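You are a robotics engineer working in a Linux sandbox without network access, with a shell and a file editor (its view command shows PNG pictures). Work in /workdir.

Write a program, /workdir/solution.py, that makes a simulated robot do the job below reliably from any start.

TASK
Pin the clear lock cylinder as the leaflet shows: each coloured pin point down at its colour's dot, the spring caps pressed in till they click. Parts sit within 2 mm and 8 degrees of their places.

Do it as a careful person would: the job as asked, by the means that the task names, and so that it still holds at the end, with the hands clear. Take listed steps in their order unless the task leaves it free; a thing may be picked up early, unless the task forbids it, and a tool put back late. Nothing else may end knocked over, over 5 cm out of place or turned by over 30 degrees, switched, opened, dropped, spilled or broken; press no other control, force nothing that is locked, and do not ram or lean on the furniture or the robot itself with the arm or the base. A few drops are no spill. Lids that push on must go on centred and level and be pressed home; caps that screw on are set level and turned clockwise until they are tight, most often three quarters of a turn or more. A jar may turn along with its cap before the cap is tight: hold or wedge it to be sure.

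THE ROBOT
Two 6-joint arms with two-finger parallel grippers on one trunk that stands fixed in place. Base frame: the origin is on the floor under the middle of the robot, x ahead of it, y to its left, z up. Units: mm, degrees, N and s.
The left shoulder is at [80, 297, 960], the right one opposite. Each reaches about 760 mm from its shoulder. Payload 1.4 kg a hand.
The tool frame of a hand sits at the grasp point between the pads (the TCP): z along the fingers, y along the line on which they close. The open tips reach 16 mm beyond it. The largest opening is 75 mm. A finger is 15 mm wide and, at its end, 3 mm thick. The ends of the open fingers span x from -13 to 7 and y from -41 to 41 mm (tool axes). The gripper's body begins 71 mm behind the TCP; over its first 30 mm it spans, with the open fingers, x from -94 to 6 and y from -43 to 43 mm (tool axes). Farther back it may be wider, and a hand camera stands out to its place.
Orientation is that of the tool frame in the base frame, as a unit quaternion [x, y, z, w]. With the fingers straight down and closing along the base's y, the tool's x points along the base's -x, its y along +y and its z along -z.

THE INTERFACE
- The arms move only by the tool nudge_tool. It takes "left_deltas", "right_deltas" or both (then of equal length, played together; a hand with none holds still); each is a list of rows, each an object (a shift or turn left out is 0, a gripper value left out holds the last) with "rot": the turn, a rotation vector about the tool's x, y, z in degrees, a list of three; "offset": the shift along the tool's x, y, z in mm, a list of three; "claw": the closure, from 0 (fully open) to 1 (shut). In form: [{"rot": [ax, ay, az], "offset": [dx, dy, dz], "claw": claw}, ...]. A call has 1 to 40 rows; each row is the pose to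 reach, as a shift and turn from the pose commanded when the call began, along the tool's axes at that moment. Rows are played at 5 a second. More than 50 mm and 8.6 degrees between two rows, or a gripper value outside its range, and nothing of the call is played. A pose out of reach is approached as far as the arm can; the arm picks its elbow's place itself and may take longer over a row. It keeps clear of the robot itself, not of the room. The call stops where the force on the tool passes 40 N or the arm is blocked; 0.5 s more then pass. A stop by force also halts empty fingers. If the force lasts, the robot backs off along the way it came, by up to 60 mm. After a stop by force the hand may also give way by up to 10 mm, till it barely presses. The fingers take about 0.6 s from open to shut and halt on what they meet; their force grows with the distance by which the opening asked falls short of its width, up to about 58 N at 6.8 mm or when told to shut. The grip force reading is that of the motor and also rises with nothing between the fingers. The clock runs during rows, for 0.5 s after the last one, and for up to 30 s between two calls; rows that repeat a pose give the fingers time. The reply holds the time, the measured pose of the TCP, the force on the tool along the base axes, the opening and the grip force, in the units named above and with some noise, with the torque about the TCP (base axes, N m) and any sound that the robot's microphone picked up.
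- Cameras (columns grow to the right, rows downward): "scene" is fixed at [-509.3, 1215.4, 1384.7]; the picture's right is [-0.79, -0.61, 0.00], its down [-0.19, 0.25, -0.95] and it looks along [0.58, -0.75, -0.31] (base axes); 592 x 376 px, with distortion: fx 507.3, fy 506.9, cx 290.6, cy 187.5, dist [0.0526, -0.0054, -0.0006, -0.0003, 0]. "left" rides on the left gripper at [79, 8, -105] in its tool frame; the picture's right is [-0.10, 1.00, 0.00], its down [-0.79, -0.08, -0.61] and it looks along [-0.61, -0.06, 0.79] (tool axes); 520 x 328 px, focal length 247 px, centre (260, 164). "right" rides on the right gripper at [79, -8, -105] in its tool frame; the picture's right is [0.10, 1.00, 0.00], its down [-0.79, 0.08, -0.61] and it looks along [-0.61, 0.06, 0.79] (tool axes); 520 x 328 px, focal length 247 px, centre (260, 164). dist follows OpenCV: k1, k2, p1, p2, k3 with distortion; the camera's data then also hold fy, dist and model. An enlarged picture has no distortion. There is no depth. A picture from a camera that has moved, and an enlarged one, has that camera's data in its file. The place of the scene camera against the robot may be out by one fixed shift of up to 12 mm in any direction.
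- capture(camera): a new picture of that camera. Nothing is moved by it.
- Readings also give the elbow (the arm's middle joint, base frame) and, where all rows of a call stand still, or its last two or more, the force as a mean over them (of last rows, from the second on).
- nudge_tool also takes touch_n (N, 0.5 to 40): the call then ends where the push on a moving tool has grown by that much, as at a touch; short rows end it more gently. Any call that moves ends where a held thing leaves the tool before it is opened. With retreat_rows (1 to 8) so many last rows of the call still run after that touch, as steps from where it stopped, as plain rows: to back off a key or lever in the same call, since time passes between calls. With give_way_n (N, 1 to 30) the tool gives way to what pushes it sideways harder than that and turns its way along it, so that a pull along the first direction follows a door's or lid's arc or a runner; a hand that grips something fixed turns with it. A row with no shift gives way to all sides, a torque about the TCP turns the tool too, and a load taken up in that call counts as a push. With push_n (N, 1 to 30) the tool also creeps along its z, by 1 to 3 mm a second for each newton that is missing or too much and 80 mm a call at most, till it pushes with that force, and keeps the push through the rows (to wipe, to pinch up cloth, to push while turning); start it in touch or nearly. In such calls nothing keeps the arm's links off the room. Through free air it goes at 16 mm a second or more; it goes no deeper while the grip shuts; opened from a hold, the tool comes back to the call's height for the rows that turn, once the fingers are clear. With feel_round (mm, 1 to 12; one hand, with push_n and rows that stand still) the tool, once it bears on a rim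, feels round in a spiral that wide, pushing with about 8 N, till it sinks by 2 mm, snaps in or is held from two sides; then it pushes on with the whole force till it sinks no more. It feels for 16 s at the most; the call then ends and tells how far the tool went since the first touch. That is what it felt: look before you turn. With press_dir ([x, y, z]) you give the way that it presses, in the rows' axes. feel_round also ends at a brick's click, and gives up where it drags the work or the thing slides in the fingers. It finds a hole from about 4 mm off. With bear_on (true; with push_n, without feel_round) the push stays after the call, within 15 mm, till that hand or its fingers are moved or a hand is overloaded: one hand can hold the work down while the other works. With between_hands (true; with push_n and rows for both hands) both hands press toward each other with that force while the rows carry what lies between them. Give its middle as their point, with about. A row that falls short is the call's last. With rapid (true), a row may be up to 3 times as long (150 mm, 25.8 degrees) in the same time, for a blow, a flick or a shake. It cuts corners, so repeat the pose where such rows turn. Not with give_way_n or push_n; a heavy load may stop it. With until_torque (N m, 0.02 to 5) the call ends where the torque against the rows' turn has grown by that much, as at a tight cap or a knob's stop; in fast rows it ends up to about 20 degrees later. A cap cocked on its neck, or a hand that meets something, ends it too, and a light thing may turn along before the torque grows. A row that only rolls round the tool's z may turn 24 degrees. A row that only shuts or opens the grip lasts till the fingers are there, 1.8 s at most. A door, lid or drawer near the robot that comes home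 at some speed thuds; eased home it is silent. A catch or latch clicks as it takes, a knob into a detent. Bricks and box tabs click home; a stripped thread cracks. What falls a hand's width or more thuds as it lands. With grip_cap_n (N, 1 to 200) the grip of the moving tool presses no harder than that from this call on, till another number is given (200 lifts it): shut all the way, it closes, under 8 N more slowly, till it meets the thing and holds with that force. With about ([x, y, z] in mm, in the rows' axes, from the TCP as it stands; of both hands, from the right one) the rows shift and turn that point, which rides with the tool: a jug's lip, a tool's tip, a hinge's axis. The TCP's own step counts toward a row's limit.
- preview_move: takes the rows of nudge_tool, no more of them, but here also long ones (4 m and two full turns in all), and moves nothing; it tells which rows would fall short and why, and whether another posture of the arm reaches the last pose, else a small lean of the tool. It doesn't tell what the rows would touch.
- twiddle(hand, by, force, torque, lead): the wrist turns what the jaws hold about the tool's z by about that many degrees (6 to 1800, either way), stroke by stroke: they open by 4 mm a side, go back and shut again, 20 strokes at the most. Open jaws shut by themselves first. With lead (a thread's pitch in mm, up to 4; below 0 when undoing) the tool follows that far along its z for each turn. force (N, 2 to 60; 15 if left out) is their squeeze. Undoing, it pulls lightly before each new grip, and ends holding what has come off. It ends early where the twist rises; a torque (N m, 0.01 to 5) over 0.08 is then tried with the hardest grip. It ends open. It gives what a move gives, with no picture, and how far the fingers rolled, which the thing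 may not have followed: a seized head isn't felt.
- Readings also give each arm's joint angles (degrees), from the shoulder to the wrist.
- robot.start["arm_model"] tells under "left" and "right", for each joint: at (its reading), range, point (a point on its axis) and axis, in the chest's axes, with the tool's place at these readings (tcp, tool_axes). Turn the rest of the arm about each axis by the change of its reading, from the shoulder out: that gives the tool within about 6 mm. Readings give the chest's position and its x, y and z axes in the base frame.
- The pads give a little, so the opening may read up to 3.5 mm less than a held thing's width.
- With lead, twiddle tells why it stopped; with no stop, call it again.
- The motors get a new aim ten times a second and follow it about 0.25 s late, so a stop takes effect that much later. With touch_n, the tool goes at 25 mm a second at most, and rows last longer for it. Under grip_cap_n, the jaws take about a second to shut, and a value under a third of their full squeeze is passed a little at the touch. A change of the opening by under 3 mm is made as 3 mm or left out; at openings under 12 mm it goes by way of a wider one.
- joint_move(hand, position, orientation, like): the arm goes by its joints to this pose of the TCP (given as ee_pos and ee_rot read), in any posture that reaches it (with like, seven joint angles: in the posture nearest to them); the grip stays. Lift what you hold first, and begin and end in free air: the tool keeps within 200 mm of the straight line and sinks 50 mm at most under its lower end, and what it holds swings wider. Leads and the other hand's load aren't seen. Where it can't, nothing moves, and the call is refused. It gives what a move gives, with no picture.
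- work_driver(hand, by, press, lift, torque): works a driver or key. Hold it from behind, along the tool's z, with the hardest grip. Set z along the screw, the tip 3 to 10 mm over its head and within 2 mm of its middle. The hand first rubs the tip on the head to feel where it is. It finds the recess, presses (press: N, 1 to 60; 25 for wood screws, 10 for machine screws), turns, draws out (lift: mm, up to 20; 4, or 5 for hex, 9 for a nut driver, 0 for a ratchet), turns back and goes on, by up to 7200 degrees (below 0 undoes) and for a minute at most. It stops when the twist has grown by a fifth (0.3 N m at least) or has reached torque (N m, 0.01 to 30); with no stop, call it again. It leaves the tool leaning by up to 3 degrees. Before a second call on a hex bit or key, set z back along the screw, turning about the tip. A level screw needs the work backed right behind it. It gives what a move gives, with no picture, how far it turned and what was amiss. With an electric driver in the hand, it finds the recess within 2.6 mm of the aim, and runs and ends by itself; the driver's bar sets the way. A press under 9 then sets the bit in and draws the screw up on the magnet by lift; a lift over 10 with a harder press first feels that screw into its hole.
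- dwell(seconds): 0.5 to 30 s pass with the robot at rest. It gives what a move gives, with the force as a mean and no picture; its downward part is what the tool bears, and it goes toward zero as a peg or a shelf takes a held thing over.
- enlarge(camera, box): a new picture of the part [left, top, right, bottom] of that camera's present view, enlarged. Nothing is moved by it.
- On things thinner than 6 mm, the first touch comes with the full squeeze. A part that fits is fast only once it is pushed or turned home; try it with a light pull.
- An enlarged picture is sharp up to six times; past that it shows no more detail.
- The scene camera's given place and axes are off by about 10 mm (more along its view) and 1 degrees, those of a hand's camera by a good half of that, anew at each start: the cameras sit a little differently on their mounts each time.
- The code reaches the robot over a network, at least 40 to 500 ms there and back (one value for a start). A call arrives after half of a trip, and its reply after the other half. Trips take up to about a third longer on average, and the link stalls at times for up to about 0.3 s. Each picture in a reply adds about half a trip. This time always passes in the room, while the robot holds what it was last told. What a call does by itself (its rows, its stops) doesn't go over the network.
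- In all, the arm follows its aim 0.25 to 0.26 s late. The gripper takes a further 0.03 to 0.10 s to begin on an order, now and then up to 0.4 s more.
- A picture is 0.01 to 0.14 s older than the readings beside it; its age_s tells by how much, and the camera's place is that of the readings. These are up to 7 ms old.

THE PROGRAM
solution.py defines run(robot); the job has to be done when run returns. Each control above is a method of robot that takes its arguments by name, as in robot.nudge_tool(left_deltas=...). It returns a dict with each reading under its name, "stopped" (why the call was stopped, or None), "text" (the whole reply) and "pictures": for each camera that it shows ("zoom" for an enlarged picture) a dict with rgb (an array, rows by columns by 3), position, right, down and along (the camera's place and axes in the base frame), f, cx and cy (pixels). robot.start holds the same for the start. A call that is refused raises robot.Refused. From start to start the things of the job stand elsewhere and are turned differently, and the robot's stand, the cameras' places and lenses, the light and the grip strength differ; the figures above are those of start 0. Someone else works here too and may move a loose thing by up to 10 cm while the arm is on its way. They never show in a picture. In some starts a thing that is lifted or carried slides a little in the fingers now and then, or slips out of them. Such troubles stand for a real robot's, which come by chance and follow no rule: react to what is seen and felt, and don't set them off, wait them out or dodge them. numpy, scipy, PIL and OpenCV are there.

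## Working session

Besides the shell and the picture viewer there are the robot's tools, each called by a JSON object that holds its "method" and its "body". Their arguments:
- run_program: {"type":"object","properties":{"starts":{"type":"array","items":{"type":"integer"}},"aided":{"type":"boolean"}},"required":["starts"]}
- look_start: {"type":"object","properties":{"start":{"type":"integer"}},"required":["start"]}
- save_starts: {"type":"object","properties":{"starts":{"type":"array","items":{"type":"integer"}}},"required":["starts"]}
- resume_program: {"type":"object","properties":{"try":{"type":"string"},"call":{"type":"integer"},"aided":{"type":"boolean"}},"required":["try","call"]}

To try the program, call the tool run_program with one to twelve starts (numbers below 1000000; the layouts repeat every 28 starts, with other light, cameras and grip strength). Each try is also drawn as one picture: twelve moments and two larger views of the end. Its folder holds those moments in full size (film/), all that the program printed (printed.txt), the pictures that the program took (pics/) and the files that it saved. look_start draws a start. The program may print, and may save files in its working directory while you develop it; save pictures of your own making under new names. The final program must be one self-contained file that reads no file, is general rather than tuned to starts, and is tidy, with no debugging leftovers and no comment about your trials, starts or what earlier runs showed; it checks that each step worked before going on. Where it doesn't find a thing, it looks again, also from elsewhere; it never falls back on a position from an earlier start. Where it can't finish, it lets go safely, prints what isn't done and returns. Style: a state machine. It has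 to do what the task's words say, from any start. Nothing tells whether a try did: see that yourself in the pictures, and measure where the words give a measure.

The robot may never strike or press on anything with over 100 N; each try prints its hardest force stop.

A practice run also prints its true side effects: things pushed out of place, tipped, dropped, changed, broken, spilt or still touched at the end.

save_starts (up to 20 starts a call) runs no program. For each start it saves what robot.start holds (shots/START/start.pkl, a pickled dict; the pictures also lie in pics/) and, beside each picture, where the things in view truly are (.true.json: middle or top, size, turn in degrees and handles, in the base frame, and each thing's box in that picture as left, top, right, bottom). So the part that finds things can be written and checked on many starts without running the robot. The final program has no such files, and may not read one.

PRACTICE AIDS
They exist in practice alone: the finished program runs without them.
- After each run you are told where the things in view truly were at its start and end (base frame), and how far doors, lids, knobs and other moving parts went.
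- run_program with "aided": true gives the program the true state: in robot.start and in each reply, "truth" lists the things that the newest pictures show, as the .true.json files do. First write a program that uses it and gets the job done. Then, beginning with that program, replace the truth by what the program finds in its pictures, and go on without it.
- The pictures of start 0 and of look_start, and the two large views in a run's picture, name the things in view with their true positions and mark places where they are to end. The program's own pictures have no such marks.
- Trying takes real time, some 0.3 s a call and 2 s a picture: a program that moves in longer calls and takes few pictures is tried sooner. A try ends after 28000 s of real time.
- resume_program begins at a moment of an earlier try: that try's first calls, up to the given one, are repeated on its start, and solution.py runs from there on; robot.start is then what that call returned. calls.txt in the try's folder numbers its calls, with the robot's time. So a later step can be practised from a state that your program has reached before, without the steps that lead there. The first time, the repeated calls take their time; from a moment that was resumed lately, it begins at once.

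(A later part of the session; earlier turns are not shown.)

```bash
cd /workdir; ls; ls my ex src; cat my/tb.py; wc -l src/*.py; diff -r src my/src_065
```

```text
__pycache__
ex
my
pics
runs
shots
solution.py
src
start0
sur
ex:
body.py
cal.py
cases
dangle.py
e1.py
e2.py
e3.py
e4.py
e5.py
e6.py
e7.py
e8.py
full.py
h.py
key.py
key2.py
key3.py
r.py
s1.py
short.py
watchcap.py
wrist.py
x.py

my:
G.pkl
G4.pkl
T.pkl
T3.pkl
T4.pkl
a.png
b.png
b.sh
ba.py
ba2.py
ba3.py
ba4.py
ba5.py
ba6.py
body.pkl
c.png
cand
cand.py
capR.pkl
capfit.py
capfit2.py
capfit3.py
capfit4.py
cmp.py
coll.py
core.py
core2.py
cp.py
cs.py
dh.py
drv.py
e1.py
e2.py
e3.py
ed.py
f1.txt
f2.txt
fc.py
ff.py
final.py
final_042.py
final_047.py
final_048.py
final_052.py
final_065.py
fr.pkl
fr.py
fs.py
fuzz.py
fw.py
fz1.py
insp.pkl
jf.py
kb.py
keep1008
kf.py
kf2.py
kf3.py
kf4.py
kf5.py
kf5b.py
kf6.py
kf7.py
kf8.py
kf9.py
kp.py
ks.py
kt.py
l19.py
lag2.py
lagt.py
lib.py
links.py
lk.py
lk2.py
m.py
m_left_0.png
m_left_18.png
m_left_27.png
m_left_9.png
m_right_0.png
m_right_18.png
m_right_27.png
m_right_9.png
m_scene_0.png
m_scene_18.png
m_scene_27.png
m_scene_9.png
mem.py
mock.py
mont.py
near.py
o.sh
o1.txt
o2.txt
pe.py
pe0.txt
pe1.txt
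pp.py
reach.py
reach2.py
replan.py
rl.py
rl2.py
rl3.py
rollim.npy
rollim.py
rough.py
rp.py
rp2.py
rp3.py
rp4.py
s.sh
seat.pkl
seat2.pkl
seats.pkl
sheet.py
slid.py
slips.py
src_030
src_033
src_036b
src_040
src_041
src_044
src_047
src_048
src_051
src_057
src_059
src_060
src_064
src_065
src_flat
st.py
t.py
t1.py
t2.py
t3.py
t4.py
t5.py
tab.py
tb.py
tf.py
ti.py
tp.py
tw.py
v1.png
v2.png
v3.png
when.py
why.py
why2.py

src:
a_base.py
b_edges.py
c_room.py
d_arm.py
dev.py
e_parts.py
f_find.py
g_plan.py
h_job.py
kin0.py
x0.py
x1.py
z_run.py
exec(open('/workdir/my/lib.py').read())
print([round(Part('core',seat_of('core')@spin(r)).roll) for r in(-100,-20,0,30,170)],Part('key',seat_of('key')).roll)
seen={}
for d in sorted(glob.glob('/workdir/runs/0[3-6]*/ck'))[::-1]:
    run=d.split('/')[-2];lay=int(run.split('start')[1])%28
    if lay in seen: continue
    for n,name,f in cks(run):
        if name in('rescue',):
            seen[lay]=f;break
for lay,f in sorted(seen.items()):
    o=[]
    for b in(0,1):
        j=jf(f);Leaflet.frame=pose(at=(206,32,0));j.roll=np.inf
        if not b: j.berth=lambda:[]
        r=j.rescue();o.append('%s %d %.1f'%(j.plan.arm.name,j.plan.site.hole,j.plan.cost) if r==j.approach else '-')
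    core=[p for p in j.loose if p.kind=='core'][0];f0=core.frame@spin(-core.roll);c=[]
    for roll in(-29,29,60,180):
        core.frame=f0@spin(roll);t=time.time()
        try: j.choose();c.append('%s %.0f'%(j.plan.site.name,j.plan.cost))
        except Trouble as e: c.append(str(e));j.loose.append(core)
    print(lay,o,c)
   209 src/a_base.py
   356 src/b_edges.py
   120 src/c_room.py
   410 src/d_arm.py
   135 src/dev.py
   199 src/e_parts.py
   528 src/f_find.py
   344 src/g_plan.py
   614 src/h_job.py
    31 src/kin0.py
    40 src/x0.py
    82 src/x1.py
     3 src/z_run.py
  3071 total
diff -r src/a_base.py my/src_065/a_base.py
79,85d78
< def spin(degrees):
<     return pose(turn(degrees * EZ))
< 
< 
< SPINS = np.array([spin(degrees) for degrees in range(0, 360, 10)])
< 
< 
diff -r src/e_parts.py my/src_065/e_parts.py
123,127d122
<     @property
<     def roll(self):
<         """How far a lying part is turned about its axis from upright."""
<         return heading(self.frame[2, 1::-1])
< 
167c162
<         def spun(start):
---
>         def spun(spin):
169c164
<                 return stepped(x) @ spin(self.small * (start + x[5]))
---
>                 return stepped(x) @ pose(turn(self.small * (spin + x[5]) * EZ))
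diff -r src/f_find.py my/src_065/f_find.py
315,316c315,316
<         frames, _ = self.best_keys(rows, self.coarse, frames, [pose(turn(way * EX)) @ spin(flip)
<                                                                for way in range(0, 360, 2) for flip in (0, 180)])
---
>         frames, _ = self.best_keys(rows, self.coarse, frames, [pose(turn(spin * EX) @ turn(flip * EZ))
>                                                                for spin in range(0, 360, 2) for flip in (0, 180)])
338c338
<             [inv(ON_EDGE) @ spin(yaw) @ ON_EDGE for yaw in range(0, 360, 3)])
---
>             [inv(ON_EDGE) @ pose(turn(yaw * EZ)) @ ON_EDGE for yaw in range(0, 360, 3)])
348c348
<         rolls = np.array([spin(roll) for roll in range(-100, 101, 2)])
---
>         rolls = np.array([pose(turn(roll * EZ)) for roll in range(-100, 101, 2)])
436,443d435
< def rolled(core, views, hidden=screened):
<     """The core, turned about its axis if the views clearly show its keyway and mark elsewhere."""
<     fits = [Part('core', frame).fit(views, np.diag([.3, .3, .3, .05, .05, 4])**2, hidden=hidden)
<             for frame in core.frame @ SPINS]
<     best, share = max(fits, key=lambda fit: fit[1])
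<     return best if share > fits[0][1] + .05 else core
< 
< 
457,458d448
<     if part.kind == 'core':
<         found = rolled(found, views, hidden)
diff -r src/g_plan.py my/src_065/g_plan.py
68a69,71
> SPINS = np.array([pose(turn([0, 0, a])) for a in range(0, 360, 10)])
> 
> 
120c123
< def bore_site(kind, roll=0):
---
> def bore_site(kind):
123c126
<     return Site('bore', [seat_of(kind, short) @ spin(roll) for short in shorts],
---
>     return Site('bore', [seat_of(kind, short) for short in shorts],
145c148
<     return np.array([Part.at(kind, *place).frame @ spin(roll)
---
>     return np.array([Part.at(kind, *place).frame @ pose(turn(roll * EZ))
diff -r src/h_job.py my/src_065/h_job.py
26d25
<         self.roll = np.inf                          # how far the keyway was last seen from upright
39,42d37
<     def berth(self):
<         """A margin round the core while it is loose, as it rolls at a touch."""
<         return [(part.middle, part.axis, 85, 40) for part in self.loose if part.kind == 'core']
< 
212,213c207,209
<                 source, rods = site_of(part), self.rods(part) + self.berth()
<                 plans = [best_plan(self.arms, 'cap', source, hole_site(hole), rods, EASY + 8) for hole in holes]
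---
>                 source = site_of(part)
>                 plans = [best_plan(self.arms, 'cap', source, hole_site(hole), self.rods(part), EASY + 8)
>                          for hole in holes]
228,229d223
<             if part.kind == 'core' and sites and abs(part.roll) > 30:
<                 sites = [bore_site('core', part.roll)]
321,322c315
<             grip = self.plan.grip._replace(frame=inv(arm.held.frame))
<             stand = site.release(arm, grip, self.rods() + self.berth())
---
>             stand = site.release(arm, self.plan.grip._replace(frame=inv(arm.held.frame)), self.rods())
358c351
<         inward, roll = Lock.frame[:3, 1], Part(kind, self.goal).roll
---
>         inward = Lock.frame[:3, 1]
364c357
<             return seat_of(kind, back) @ spin(roll) @ inv(arm.held.frame)
---
>             return seat_of(kind, back) @ inv(arm.held.frame)
416c409
<         """Looks how far core and key are in, and whether the keyway stands upright."""
---
>         """Looks how far core and key are in."""
428c421
<                 part.frame = inv(Lock.frame) @ (rolled(found, views) if kind == 'core' else found).frame
---
>                 part.frame = inv(Lock.frame) @ found.frame
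432,438c425
<         if any(abs(part.tip[1] - SEATED[part.kind][1]) > .9 + .3 * self.tries for part in self.seated.values()):
<             if self.tries > 3:
<                 self.pending = self.push_home
<                 raise Trouble(f'the {kind} does not go home')
<             return self.push_home
<         before, self.roll = self.roll, last.roll
<         if abs(self.roll) < 4:
---
>         if all(abs(part.tip[1] - SEATED[part.kind][1]) < .9 + .3 * self.tries for part in self.seated.values()):
440,464c427,430
<         if abs(self.roll) > abs(before) - 2:
<             self.pending = self.straighten
<             raise Trouble(f'the {kind} sits askew')
<         return self.straighten
< 
<     def straighten(self):
<         """Takes the seated core by its collar and turns it upright, or a stroke toward that."""
<         self.pending = self.check_seat
<         core, upright = (Part('core', seat_of('core') @ spin(roll)) for roll in (np.clip(self.roll, -25, 25), 0))
<         others = rods_of(part for part in self.parts() if part.kind != 'core')
<         plan = best_plan(self.arms, 'core', site_of(core), site_of(upright), others, HOPELESS)
<         if plan is None:
<             raise Trouble('no hand can turn the core')
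<         arm, self.gap = plan.arm, plan.pick.gap
<         self.go(arm, arm.solve(backed(plan.pick.tool, 45)), self.gap)
<         self.watch(arm)
<         arm.glide(backed(plan.pick.tool, 30), 6)
<         arm.trim(backed(plan.pick.tool, 30), 9 * EZ, (1.5, 1.5, 4), 3, 3)
<         arm.glide(plan.pick.tool, 6)
<         arm.trim(plan.pick.tool, 9 * EZ, (1, 1, 1), 2, 3)
<         arm.grip(0)
<         if abs(arm.gap - plan.grip.width) < 5:
<             arm.glide(upright.frame @ inv(core.frame) @ arm.tool(), 6)
<         self.let_go(backed(arm.tool(), 45))
<         return self.check_seat
---
>         if self.tries > 3:
>             self.pending = self.push_home
>             raise Trouble(f'the {kind} does not go home')
>         return self.push_home
```

```bash
cd /workdir; cat src/h_job.py
```

```text
# ---------------------------------------------------------------- the job

KIT = collections.Counter(core=1, key=1, driver=6, cap=6, **dict.fromkeys(PIN_LENGTH, 1))
BENCH_MIDDLE = np.array([-50, 100, 0])
LOOKOUTS = list(itertools.product(((22, 88, 76), (5, 100, 72), (30, 70, 70)), (0, -15, 15)))
MOST_SETBACKS = 12                                  # in a row, with no part fitted in between
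MOST_TIME = 4000                                    # seconds, after which no new step is begun


class Job:
    """The state machine. Each state is a method that returns the next one."""

    def __init__(self, robot):
        self.robot = robot
        self.arms = [Arm(robot, 'left'), Arm(robot, 'right')]
        self.arms[0].other, self.arms[1].other = self.arms[::-1]
        self.rng = np.random.default_rng(1)
        self.loose = []                             # parts whose places are known, not yet fitted
        self.seated = {}                            # core and key, once they are in
        self.stacks = [[] for _ in CHAMBERS]        # what each chamber holds
        self.clicked = set()                        # chambers whose caps are home
        self.dots = None                            # each chamber's colour
        self.last_seen = None                       # where a part went missing
        self.ghosts = []                            # parts that were not where they seemed to be
        self.pending = None                         # the state that a setback must not skip
        self.roll = np.inf                          # how far the keyway was last seen from upright
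        self.arm = self.part = self.plan = self.site = self.goal = self.gap = None
        self.layer = self.tries = self.setbacks = self.lookout = 0

    # ---- getting about

    def parts(self):
        return self.loose + [part.moved(Lock.frame) for part in sum(self.stacks, [*self.seated.values()])]

    def rods(self, but=None):
        return (rods_of(part for part in self.parts() if part is not but)
                + body_rods(*[arm.root[:3, 3] for arm in self.arms]))

    def berth(self):
        """A margin round the core while it is loose, as it rolls at a touch."""
        return [(part.middle, part.axis, 85, 40) for part in self.loose if part.kind == 'core']

    def go(self, arm, q, gap=None):
        """Takes an arm to other joint readings by a free way, the other arm resting at home."""
        if joint_room(q) < -2:
            raise Trouble(f'the {arm.name} hand cannot reach')
        if q is not arm.home:
            self.park(arm.other)
        self.arm = arm
        if gap is not None and gap < arm.gap - 3:
            arm.grip(gap)
        rods = self.rods() + [(ball[:3], EZ, ball[3], ball[3] + 10) for ball in arm.other.balls()]
        balls = np.vstack([hand_balls(width) for width in {arm.gap, arm.gap if gap is None else gap}])
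        if arm.held:
            balls = np.vstack([balls, carried(arm.held.frame, arm.held.balls())])

        def room(path):
            return clearance(np.array([np.vstack([carried(arm.tool(at), balls), link_balls(arm.root, at)])
                                       for at in path]), rods)

        if not arm.travel(*arm.route(q, room), gap=gap):
            raise Trouble(f'the {arm.name} arm was stopped on its way')

    def park(self, arm):
        if np.abs(arm.q - arm.home).max() > 5:
            self.go(arm, arm.home)

    def peer(self, point, sight, distance):
        """Brings the camera that suits best to look at a point along a direction."""
        def fault(eyes):
            return 100 * norm(unit(point - eyes) - unit(sight))

        places = [(arm, viewpoint(arm, point, distance, fault, self.rods())) for arm in self.arms]
        arm, q = min(places, key=lambda place: fault(apply(place[0].tool(place[1]), place[0].lens[:3, 3]))
                     + 20 * (place[0] is not self.arm))
        self.go(arm, q)
        return arm

    def watch(self, arm, *sights):
        """Close-ups, each given as (point, span), with the hand's place corrected by them."""
        views = arm.at_rest(lambda: [arm.snap(), *itertools.starmap(arm.close_up, sights)])
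        arm.locate(views, self.rods() + (arm.load().rods() if arm.held else []))
        return views[1:]

    # ---- finding the kit and the hands' true places

    def find_kit(self, arm):
        """Gives an arm a first idea of where it stands; each attempt looks from a new posture."""
        arm.unlearn()
        ahead = -25 * arm.side
        if arm.other.in_kit is not None:
            ahead = heading(apply(arm.other.shoulder @ inv(arm.other.root), (-90, 40, 0)) - arm.shoulder[:3, 3])
        for _ in LOOKOUTS:
            posture, sweep = LOOKOUTS[self.lookout % len(LOOKOUTS)]
            self.lookout += 1
            arm.travel(np.array([ahead + sweep * arm.side, *posture, 0, 0]))
            view = arm.snap()
            view.camera = shifted(arm.shoulder @ forward(arm.q) @ arm.mount, -BENCH_HEIGHT * EZ)
            camera = find_kit(view)
            if camera is not None:
                arm.in_kit = shifted(arm.shoulder, camera[:3, 3] - view.eye - BENCH_HEIGHT * EZ)
                x, information, *_ = fit_camera([view], camera, np.diag([1, 1, 1, .2, .2, .2])**2)
                arm.learn(camera @ twist(x), information)
                return
        raise Trouble(f'the {arm.name} camera does not find the kit')

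    def calibrate(self, arm):
        """Looks at the kit from ever more different postures, then at the fingers."""
        rng, lock, matched = np.random.default_rng(self.setbacks), Lock.frame, []
        for _ in range(20000):
            target = rng.uniform((-120, 100 * arm.side, MAT_Z), (0, 160 + 100 * arm.side, MAT_Z))
            axes = attitude(rng.uniform(-100, 100), rng.uniform(-25, 25), rng.normal() * 12)
            sight, lens = axes @ (-.45, 0, .89), axes @ arm.mount[:3, 3]
            distance = (rng.uniform(180, 215) + lens[2] - MAT_Z) / sight[2]
            q = arm.solve(pose(axes, target + sight * distance - lens))
            near = np.abs(q - arm.q).max() < 25 + 20 * sum(matched)
            if near and joint_room(q) > 2 and q[2] < 135 and abs(q[4]) < 40:
                arm.travel(q)
                matched.append(arm.locate([arm.at_rest(arm.snap)]) > .6 - .02 * self.setbacks)
                if len(matched) > min(sum(matched) + 1, 12):
                    break
                if sum(matched) >= 7:
                    arm.learn_fingers()
                    if arm.knows_fingers:
                        return
        Lock.frame = lock
        raise Trouble(f'the {arm.name} hand cannot be calibrated')

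    def wake(self):
        for arm in self.arms:
            arm.anchor()
        for arm in self.arms:
            arm.travel(arm.home, gap=0)
        for arm in self.arms:
            if not arm.knows_fingers:
                self.find_kit(arm)
                self.calibrate(arm)
                self.lookout = 0
                arm.travel(arm.home, gap=0)
        return self.survey

    # ---- finding the parts

    def overlook(self, count, middle, spread):
        """Views down on the bench, most of them round a place."""
        spots = bench_spots(30)
        weights = 1 / (1 + (norm(spots[:, :2] - middle[:2]) / spread)**4)
        views = []
        for arm, q in vantages(self.arms, spots, weights, count, self.rng):
            self.go(arm, q, gap=0)
            views.append(arm.at_rest(arm.panorama))
            arm.locate(views[-1:], self.rods())
        return views

    def missing(self):
        return KIT - collections.Counter(part.kind for part in self.parts())

    def forget(self, part):
        """Has a part looked for anew, doubting what was taken for it."""
        self.loose.remove(part)
        self.ghosts.append(part)

    def survey(self):
        """Looks for the missing parts: where one was last seen, all over the bench, then at its end."""
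        end = BENCH_MIDDLE + (-500 if 'core' in self.missing() else 280) * EY
        rounds, views = [(11, BENCH_MIDDLE, 400, .2), (4, end, 150, .2)], []
        if self.last_seen is not None and len(self.ghosts) < 2:
            rounds[:0] = [(3, self.last_seen, 80, .37), (3, self.last_seen, 160, .35)]
        self.last_seen = None
        for count, middle, spread, least in rounds:
            if not self.missing():
                break
            views += self.overlook(count, middle, spread)
            if Leaflet.frame is None:
                Leaflet.frame = find_leaflet(views)
            candidates = [(score - .08 * sum(overlap(part, ghost) for ghost in self.ghosts), part)
                          for score, part in Search(views).candidates(self.missing(), middle, 1.7 * spread)]
            self.loose += [refit(part, views, 1)[0]
                           for part in select(candidates, self.missing(), self.parts(), least)]
        return self.rescue if self.dots else self.read_dots

    def read_dots(self):
        """Reads the dots from fairly wide views, as a close one of the dark plinth washes them out."""
        middle = Lock.to_kit([DOT_X, np.mean(CHAMBERS), DOT_Z])
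        for sight, span in (((1, 0, -.8), 200), ((1, .6, -1.5), 260), ((1, -.6, -.5), 120)):
            order, margin = dot_colours(self.watch(self.peer(middle, sight, 230), (middle, span)))
            if margin > .25 - .015 * self.setbacks:
                self.dots = order
                return self.rescue
        raise Trouble('the dots cannot be read')

    # ---- taking a part

    def kind_for(self, chamber):
        return (self.dots[chamber], 'driver', 'cap')[self.layer]

    def due(self):
        """The kinds and sites of which one is to be done next, by the leaflet's order."""
        for kind in ('core', 'key'):
            if kind not in self.seated:
                return [(kind, bore_site(kind))]
        self.layer = min(*map(len, self.stacks), 2)
        return [(self.kind_for(k), hole_site(k))
                for k, stack in enumerate(self.stacks) if len(stack) == self.layer]

    def rescue(self):
        """Plans to stand a cap in the rack that leans on the board's edge and could roll off the bench."""
        holes = [hole for hole in range(len(CHAMBERS), len(CHAMBERS + RACK))
                 if all(norm(part.middle - mouth_of(hole)) > 15 for part in self.loose)]
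        for part in self.loose if self.setbacks < 4 and not self.seated else []:
            if part.kind == 'cap' and .2 < abs(part.axis[2]) < .98:
                source, rods = site_of(part), self.rods(part) + self.berth()
                plans = [best_plan(self.arms, 'cap', source, hole_site(hole), rods, EASY + 8) for hole in holes]
                if any(plans):
                    self.part, self.plan = part, min(filter(None, plans), key=lambda plan: plan.cost)
                    return self.approach
        return self.choose

    def choose(self):
        """Settles on a part and a plan for it: straight to its site, or by way of a better place."""
        due, options = self.due(), []
        self.pending, self.tries = None, 0
        if not due or self.setbacks >= MOST_SETBACKS:
            return self.finish
        for part in sorted(self.loose, key=lambda part: (part.axis[2] > .9) == (part.kind == 'cap')):
            sites = sorted((site for kind, site in due if kind == part.kind),
                           key=lambda site: abs(site.frames[0, 1, 3] - part.middle[1]))
            if part.kind == 'core' and sites and abs(part.roll) > 30:
                sites = [bore_site('core', part.roll)]
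            if part.kind == 'key' and sites and norm(turn_of(inv(seat_of('key')) @ part.frame)) > 25:
                upright = part.frame[2, 1] > .9
                sites = (sites if upright else []) + [edge_site(self.arms, self.rods(part), self.rng)]
            source = site_of(part)
            for site in sites[:1] + sites[1:][-1:]:
                plan = best_plan(self.arms, part.kind, source, site, self.rods(part), HOPELESS)
                options.append((plan.cost if plan else HOPELESS, plan, part, source, site))
                if options[-1][0] < EASY:
                    self.part, self.plan = part, plan
                    return self.approach
        for cost, plan, part, source, site in sorted(options, key=lambda option: option[0]):
            if cost > EASY + 8:
                plan = relay_plan(self.arms, part.kind, source, site, self.rods(part),
                                  cost - 2 if plan else 2 * cost, self.rng) or plan
            if plan:
                self.part, self.plan = part, plan
                return self.approach
        for part in {option[2] for option in options}:
            self.forget(part)
        if 'key' in self.seated:
            self.pending = self.inspect
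        raise Trouble(f'no {due[0][0]} is found within reach')

    def approach(self):
        """Brings the open fingers over the part and makes sure of how it lies."""
        arm, part, pick = self.plan.arm, self.part, self.plan.pick
        try:
            self.go(arm, arm.solve(backed(pick.tool, site_of(part).approach[2])), pick.gap)
        except Trouble:
            arm.shunned.append(pick.tool)
            raise
        found = confirm(part, self.watch(arm, *sights_of(part)), self.rods(part))
        if found is None:
            self.forget(part)
            self.last_seen = part.middle
            raise Trouble(f'the {part.kind} is not where it was seen')
        change = found.frame @ inv(part.frame)
        if part.small:
            change = pose(swing(part.axis, found.axis), found.middle) @ pose(at=-part.middle)
        much = norm(found.middle - part.middle) > 4 or norm(turn_of(change)) > 10
        part.frame, self.goal = found.frame, change @ pick.tool
        if much:
            raise Trouble(f'the {part.kind} lies otherwise than was thought')
        return self.grasp

    def grasp(self):
        arm, part, grip = self.arm, self.part, self.plan.grip
        around = opened(self.goal, (self.plan.pick.gap - grip.width) * part.small)
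        above = backed(around, .8 * site_of(part).approach[2])
        if norm(arm.miss(above, 9 * EZ)[:2]) > 2.5:
            arm.glide(above, 6)
            arm.trim(above, 9 * EZ, (2, 2, 4), 3, 2)
        if not arm.glide(around, 6) or arm.miss(around, 9 * EZ)[2] < -5:
            raise Trouble(f'the fingers cannot get down to the {part.kind}')
        arm.trim(around, 9 * EZ, (1, 1, 1), 2)
        if around[2, 3] > self.goal[2, 3] + .7 or grip.deeper:
            arm.glide(shifted(self.goal, -grip.deeper * EZ))
        held = Part(part.kind, inv(arm.tool()) @ self.goal @ inv(grip.frame))
        arm.grip(0)
        if not max(grip.width - 7, 2) < arm.gap < grip.width + 2:
            arm.grip(self.plan.pick.gap)
            raise Trouble(f'the fingers missed the {part.kind}')
        self.loose.remove(part)
        arm.held, self.site = squared(held), self.plan.site
        width = arm.gap
        arm.glide(shifted(self.goal, site_of(part).approach), 6)
< truncated lines 296-310 >
...n sights_of(arm.load())]
        found = fit_in_hand(before, arm.tool(), views)
        if found is None and self.site.name != 'mat':
            raise Trouble(f'the {before.kind} is not seen in the fingers')
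        arm.held = found or before
        return angle(arm.held.axis, before.axis) + norm(arm.held.middle - before.middle)

    def carry(self):
        """Takes the held part to where its way into the site begins."""
        arm, site = self.arm, self.site
        for _ in range(3):
            grip = self.plan.grip._replace(frame=inv(arm.held.frame))
            stand = site.release(arm, grip, self.rods() + self.berth())
            self.goal, self.gap = stand.tool @ arm.held.frame, stand.gap
            self.go(arm, arm.solve(shifted(stand.tool, site.approach)))
            if self.gauge() < 8:
                break
        return dict(bore=self.slide_in, hole=self.drop_in, mat=self.lay_down)[site.name]

    # ---- letting it go where it belongs

    def let_go(self, clear):
        """Opens the fingers and takes the hand to a pose clear of the part."""
        self.arm.held = None
        self.arm.grip(self.gap)
        self.arm.glide(clear, 6)

    def fitted(self, check):
        """Notes that a part has gone in, and which state is to make sure of it."""
        self.pending, self.ghosts, self.setbacks = check, [], 0
        for arm in self.arms:
            arm.shunned, arm.sounds = [], ''

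    def lay_down(self):
        arm = self.arm
        tool = self.goal @ inv(arm.held.frame)
        arm.glide(shifted(tool, 3 * EZ), 6)
        arm.trim(shifted(tool, 2 * EZ), arm.held.middle, (3, 3, 1.5), 1.5, 3)
        arm.glide(shifted(tool, -.5 * EZ), 1)
        place = min(self.site.frames, key=lambda frame: np.abs(frame - self.goal).sum())
        self.loose.insert(0, Part(arm.held.kind, place))
        self.let_go(backed(arm.tool(), self.site.approach[2]))
        return self.choose

    def slide_in(self):
        """Feels the core into the housing, or the key into the core, and slides it along."""
        arm, kind = self.arm, self.arm.held.kind
        way, last = TRAVEL[kind], (inv(seat_of(kind)) @ self.goal)[2, 3]
        inward, roll = Lock.frame[:3, 1], Part(kind, self.goal).roll

        def short():
            return apply(inv(seat_of(kind)), arm.load().tip)[2]

        def tool(back):
            return seat_of(kind, back) @ spin(roll) @ inv(arm.held.frame)

        def feel(rest, push, sideways):
            toward = unit(arm.miss(tool(short()), nose)[:3])
            arm.lean(rest, nose, sweeping(push * inward, sideways * toward))

        for _ in range(5):
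            nose = apply(arm.held.frame, NOSE[kind])
            if short() > way + 20:
                arm.glide(tool(way + 12), 5)
            arm.trim(tool(way + 4), nose, (.7, 1.5, .8), .8, 4)
            arm.glide(tool(way - 2), 3)
            rest = arm.aim
            for sideways in (1.2, 1.6, 2, 2.4):
                if short() > way - 4:
                    feel(rest, 1.2, sideways)
            stalls, step = 3 * (short() > way - 3), 8
            for _ in range(60):
                before = short()
                if stalls >= 3 or before <= last + 4:
                    break
                arm.glide(tool(max(before - step, last)), 5, push=arm.give(arm.q, nose, 1.5 * inward))
                if short() > before - 3:
                    feel(arm.aim, 1 + stalls, 2)
                stalls, step = (stalls + 1, 8) if short() > before - 3 else (0, min(step + 6, 20))
            if short() < max(last + 8, 35):
                break
            arm.glide(tool(way + 12), 5)
            self.gauge()
        else:
            raise Trouble(f'the {kind} does not go in')
        arm.glide(arm.tool(), 5)
        self.seated[kind] = arm.load().moved(inv(Lock.frame))
        self.fitted(self.check_seat)
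        self.let_go(arm.tool() @ pose(at=-55 * EZ))
        return self.push_home

    def push_home(self):
        """Pushes with the shut fingers on the end of the core, or of the key once that is in."""
        kind, part = list(self.seated.items())[-1]
        inward, short = Lock.frame[:3, 1], max(SEATED[kind][1] - part.tip[1], 0)
        arm, tool, pad = best_touch([self.arm, self.arm.other], apply(seat_of(kind), BUTT[kind]),
                                    -(short + 18) * inward, rods_of(self.loose))
        self.go(arm, arm.solve(shifted(tool, -(short + 18) * inward)), gap=0)
        arm.glide(shifted(tool, -2 * inward), 4, push=arm.give(arm.q, pad, inward))
        arm.lean(arm.aim, pad, (1 + .2 * min(self.tries, 3)) * np.r_[0:6, 5, 5, 3, 0][:, None] * inward)
        arm.glide(shifted(arm.tool(), -15 * inward), 5)
        self.seated = {kind: Part(kind, pose(ALONG_BORE, SEATED[kind])) for kind in self.seated}
        self.tries += 1
        return self.check_seat

    def check_seat(self):
        """Looks how far core and key are in, and whether the keyway stands upright."""
        def fit(guess, shift):
            return guess.fit(views, np.diag([.3, .5, 2 * shift, .1, .1, 3])**2)

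        kind, last = list(self.seated.items())[-1]
        front = Lock.to_kit([LOCK_X, LOCK_FRONT - 20 + last.tip[1] - SEATED[kind][1], BORE_Z])
        views = self.watch(self.peer(front, (1, .8, -1), 190), (front, 100))
        for part in self.seated.values():
            short = SEATED[part.kind][1] - part.tip[1]
            guesses = [Part(part.kind, seat_of(part.kind, short + more)) for more in (0, *range(-8, 72, 8))]
            found, share = best_fit(guesses[0], fit, guesses[1:], .6)
            if share > .35:
                part.frame = inv(Lock.frame) @ (rolled(found, views) if kind == 'core' else found).frame
        if share <= .35:
            self.last_seen, self.pending = Lock.to_kit(self.seated.pop(kind).middle), None
            raise Trouble(f'the {kind} is not seen in the lock')
        if any(abs(part.tip[1] - SEATED[part.kind][1]) > .9 + .3 * self.tries for part in self.seated.values()):
            if self.tries > 3:
                self.pending = self.push_home
                raise Trouble(f'the {kind} does not go home')
            return self.push_home
        before, self.roll = self.roll, last.roll
        if abs(self.roll) < 4:
            return self.choose
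        if abs(self.roll) > abs(before) - 2:
            self.pending = self.straighten
            raise Trouble(f'the {kind} sits askew')
        return self.straighten

    def straighten(self):
        """Takes the seated core by its collar and turns it upright, or a stroke toward that."""
        self.pending = self.check_seat
        core, upright = (Part('core', seat_of('core') @ spin(roll)) for roll in (np.clip(self.roll, -25, 25), 0))
        others = rods_of(part for part in self.parts() if part.kind != 'core')
        plan = best_plan(self.arms, 'core', site_of(core), site_of(upright), others, HOPELESS)
        if plan is None:
            raise Trouble('no hand can turn the core')
        arm, self.gap = plan.arm, plan.pick.gap
        self.go(arm, arm.solve(backed(plan.pick.tool, 45)), self.gap)
        self.watch(arm)
        arm.glide(backed(plan.pick.tool, 30), 6)
        arm.trim(backed(plan.pick.tool, 30), 9 * EZ, (1.5, 1.5, 4), 3, 3)
        arm.glide(plan.pick.tool, 6)
        arm.trim(plan.pick.tool, 9 * EZ, (1, 1, 1), 2, 3)
        arm.grip(0)
        if abs(arm.gap - plan.grip.width) < 5:
            arm.glide(upright.frame @ inv(core.frame) @ arm.tool(), 6)
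        self.let_go(backed(arm.tool(), 45))
        return self.check_seat

    def drop_in(self):
        """Feels a pin or cap into the mouth of its hole, and lets it go there."""
        arm, hole = self.arm, self.site.hole
        out = unit((mouth_of(hole) - arm.root[:3, 3]) * (1, 1, 0))

        def height():
            return (arm.load().tip - mouth_of(hole))[2]

        def astray():
            return norm((arm.load().tip - mouth_of(hole))[:2]) > 7

        def tool(above):
            return pose(self.goal[:3, :3], mouth_of(hole) + above * EZ + offset * out) @ inv(arm.held.frame)

        for offset in (-1, -2.5, .5, -1, -4, 2):
            arm.glide(tool(4), 4)
            arm.trim(tool(3), arm.held.tip, (.8, .8, 2), 1.5, 3)
            arm.glide(tool(-3), 2)
            for k in range(2):
                if height() > -5 and not astray():
                    share = np.linspace(0, 1, 13)[:, None]
                    round_about = (5 * np.cos(2 * np.pi * share) * out
                                   + 2.5 * np.sin(2 * np.pi * share) * np.cross(EZ, out))
                    arm.lean(arm.solve(tool(-1)), arm.held.tip, (k + .3 + share) / 3.3 * round_about - 3.5 * EZ)
            if height() < -3.6 and not astray():
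                arm.glide(tool(-sink_of(inv(arm.held.frame))), 3)
                if height() < -4:
                    break
            arm.glide(shifted(arm.tool(), (3 - min(height(), 0)) * EZ), 4)
            arm.glide(tool(10), 4)
            if self.gauge() > 8:
                self.setbacks += 1
                return self.carry if self.setbacks < MOST_SETBACKS else self.recover
        else:
            raise Trouble(f'the {arm.held.kind} does not go into its hole')
        if hole >= len(CHAMBERS):
            self.loose.append(Part('cap', pose(at=mouth_of(hole) - CAP_SHANK * EZ)))
            self.let_go(backed(arm.tool(), 25))
            return self.rescue
        self.stacks[hole].append(in_chamber(arm.held.kind, hole))
        self.fitted(self.inspect)
        self.let_go(backed(arm.tool(), 25))
        if self.unpressed():
            return self.press
        return self.inspect if len(set(map(len, self.stacks))) == 1 else self.choose

    def unpressed(self):
        return [k for k, stack in enumerate(self.stacks) if len(stack) == 3 and k not in self.clicked]

    def press(self):
        """Presses a cap with the shut fingertips, ever harder, till it clicks."""
        chamber = self.unpressed()[0]
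        cap = self.stacks[chamber][-1]
        top = Lock.to_kit(cap.tip + (cap.length + 1) * EZ)
        arm, tool, pad = best_touch([self.arm, self.arm.other], top, -EZ, rods_of(self.loose))
        self.go(arm, arm.solve(shifted(tool, 15 * EZ)), gap=0)
        self.watch(arm, (top, 60))
        arm.glide(shifted(tool, 4 * EZ), 4)
        arm.trim(shifted(tool, 3 * EZ), pad, (1, 1, 2), 2)
        arm.glide(shifted(tool, -EZ), 2)
        for force in range(8, 33, 4):
            centring = np.clip(.7 * arm.miss(tool, pad)[:3] * (1, 1, 0), -3, 3)
            growing = np.arange(force - 3 if force > 8 else 1, force + 1)[:, None]
            pressed = arm.lean(arm.solve(tool), pad, centring - growing * EZ)
            if not pressed or 'snap' in arm.sounds or norm(arm.miss(tool, pad)[:3] * (1, 1, .8)) > 6:
                break
        arm.lean(arm.q, pad, -np.linspace(force * pressed, 0, 6)[:, None] * EZ)
        arm.glide(shifted(tool, 20 * EZ))
        self.tries += 1
        if 'snap' not in arm.sounds:
            raise Trouble('a cap did not click')
        self.clicked.add(chamber)
        self.fitted(self.inspect)
        return self.inspect if len(set(map(len, self.stacks))) == 1 else self.choose

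    def inspect(self):
        """Looks through the housing's side which chambers hold their part of the layer in work."""
        parts = [in_chamber(self.kind_for(k), k) for k in range(len(CHAMBERS))]
        middle, seen = Lock.to_kit(LOCK_MIDDLE + (95, 105, 125)[self.layer] * EZ), set(self.clicked)
        for sight in ((1, 0, -.6), (1, .4, -.5), (1, -.4, -.7)):
            views = self.watch(self.peer(middle, sight, 220), (middle + 27 * EY, 70), (middle - 27 * EY, 70))
            seen |= {k for k, part in enumerate(parts) if seen_in_lock(part, views)}
            if seen >= {k for k, stack in enumerate(self.stacks) if len(stack) > self.layer}:
                break
        for k, stack in enumerate(self.stacks):
            stack[self.layer:] = [parts[k]] * (k in seen)
        return self.press if self.unpressed() and self.tries < 3 else self.survey

    # ---- when something goes wrong, and the end

    def recover(self):
        """Gets the hand clear, and what it holds laid down, and goes on from what is known."""
        arm, tired = self.arm, self.setbacks >= MOST_SETBACKS
        if arm is None:
            return self.finish if tired else self.wake
        arm.shunned.append(arm.tool())
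        if arm.held:
            if self.setbacks > MOST_SETBACKS + 3:
                return self.abandon
            if arm.held.kind != 'key' or self.site.name == 'mat' or self.setbacks > 4:
                self.site = refuge(self.arms, arm.held.kind, self.rods(), self.rng)
            return self.carry
        if arm.lost:
            part, arm.lost = arm.lost, None
            self.last_seen = part.middle
            if self.seated and self.site.name == 'hole' and norm(part.tip - mouth_of(self.site.hole)) < 30:
                self.pending = self.inspect
            if self.site.name == 'bore' and norm(part.tip - seat_of(part.kind)[:3, 3]) < TRAVEL[part.kind] - 10:
                self.seated[part.kind], self.pending = part.moved(inv(Lock.frame)), self.check_seat
        arm.travel(*arm.risen(arm.q, 40))
        return self.finish if tired else self.pending or self.survey

    def abandon(self):
        """Lowers a part that cannot be carried on till it meets something, and leaves it there."""
        arm, tool, rods = self.arm, self.arm.tool(), self.rods()
        self.gap = min(arm.gap + 10, FULL_GAP)
        balls = np.vstack([hand_balls(self.gap), carried(arm.held.frame, arm.held.balls())])
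        while clearance(carried(tool, balls), rods) > 1 and joint_room(arm.solve(shifted(tool, -EZ))) > 0:
            tool = shifted(tool, -EZ)
        arm.glide(tool, 4)
        self.let_go(backed(tool, 30))
        return self.finish

    def finish(self):
        for arm in self.arms:
            if self.arm is None:
                arm.travel(arm.home)
            else:
                self.park(arm)

    def report(self):
        left = [f'the {kind} is not in' for kind in ('core', 'key') if kind not in self.seated]
        for k, stack in enumerate(self.stacks):
            if k not in self.clicked:
                lacks = ('its key pin', 'its driver pin', 'its spring cap', 'the click of its cap')[len(stack)]
                left.append(f'chamber {k + 1} lacks {lacks}')
        print('Not done: ' + '; '.join(left) if left else 'The cylinder is pinned.')

    def run(self, state):
        while state:
            if self.arms[0].reply['time'] > MOST_TIME:
                self.setbacks = max(self.setbacks, MOST_SETBACKS)
            try:
                state = state()
            except (Trouble, self.robot.Refused) as trouble:
                print('Setback:', trouble)
                self.setbacks += 1
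                state = self.recover if self.setbacks < MOST_SETBACKS + 8 else None
        self.report()
```

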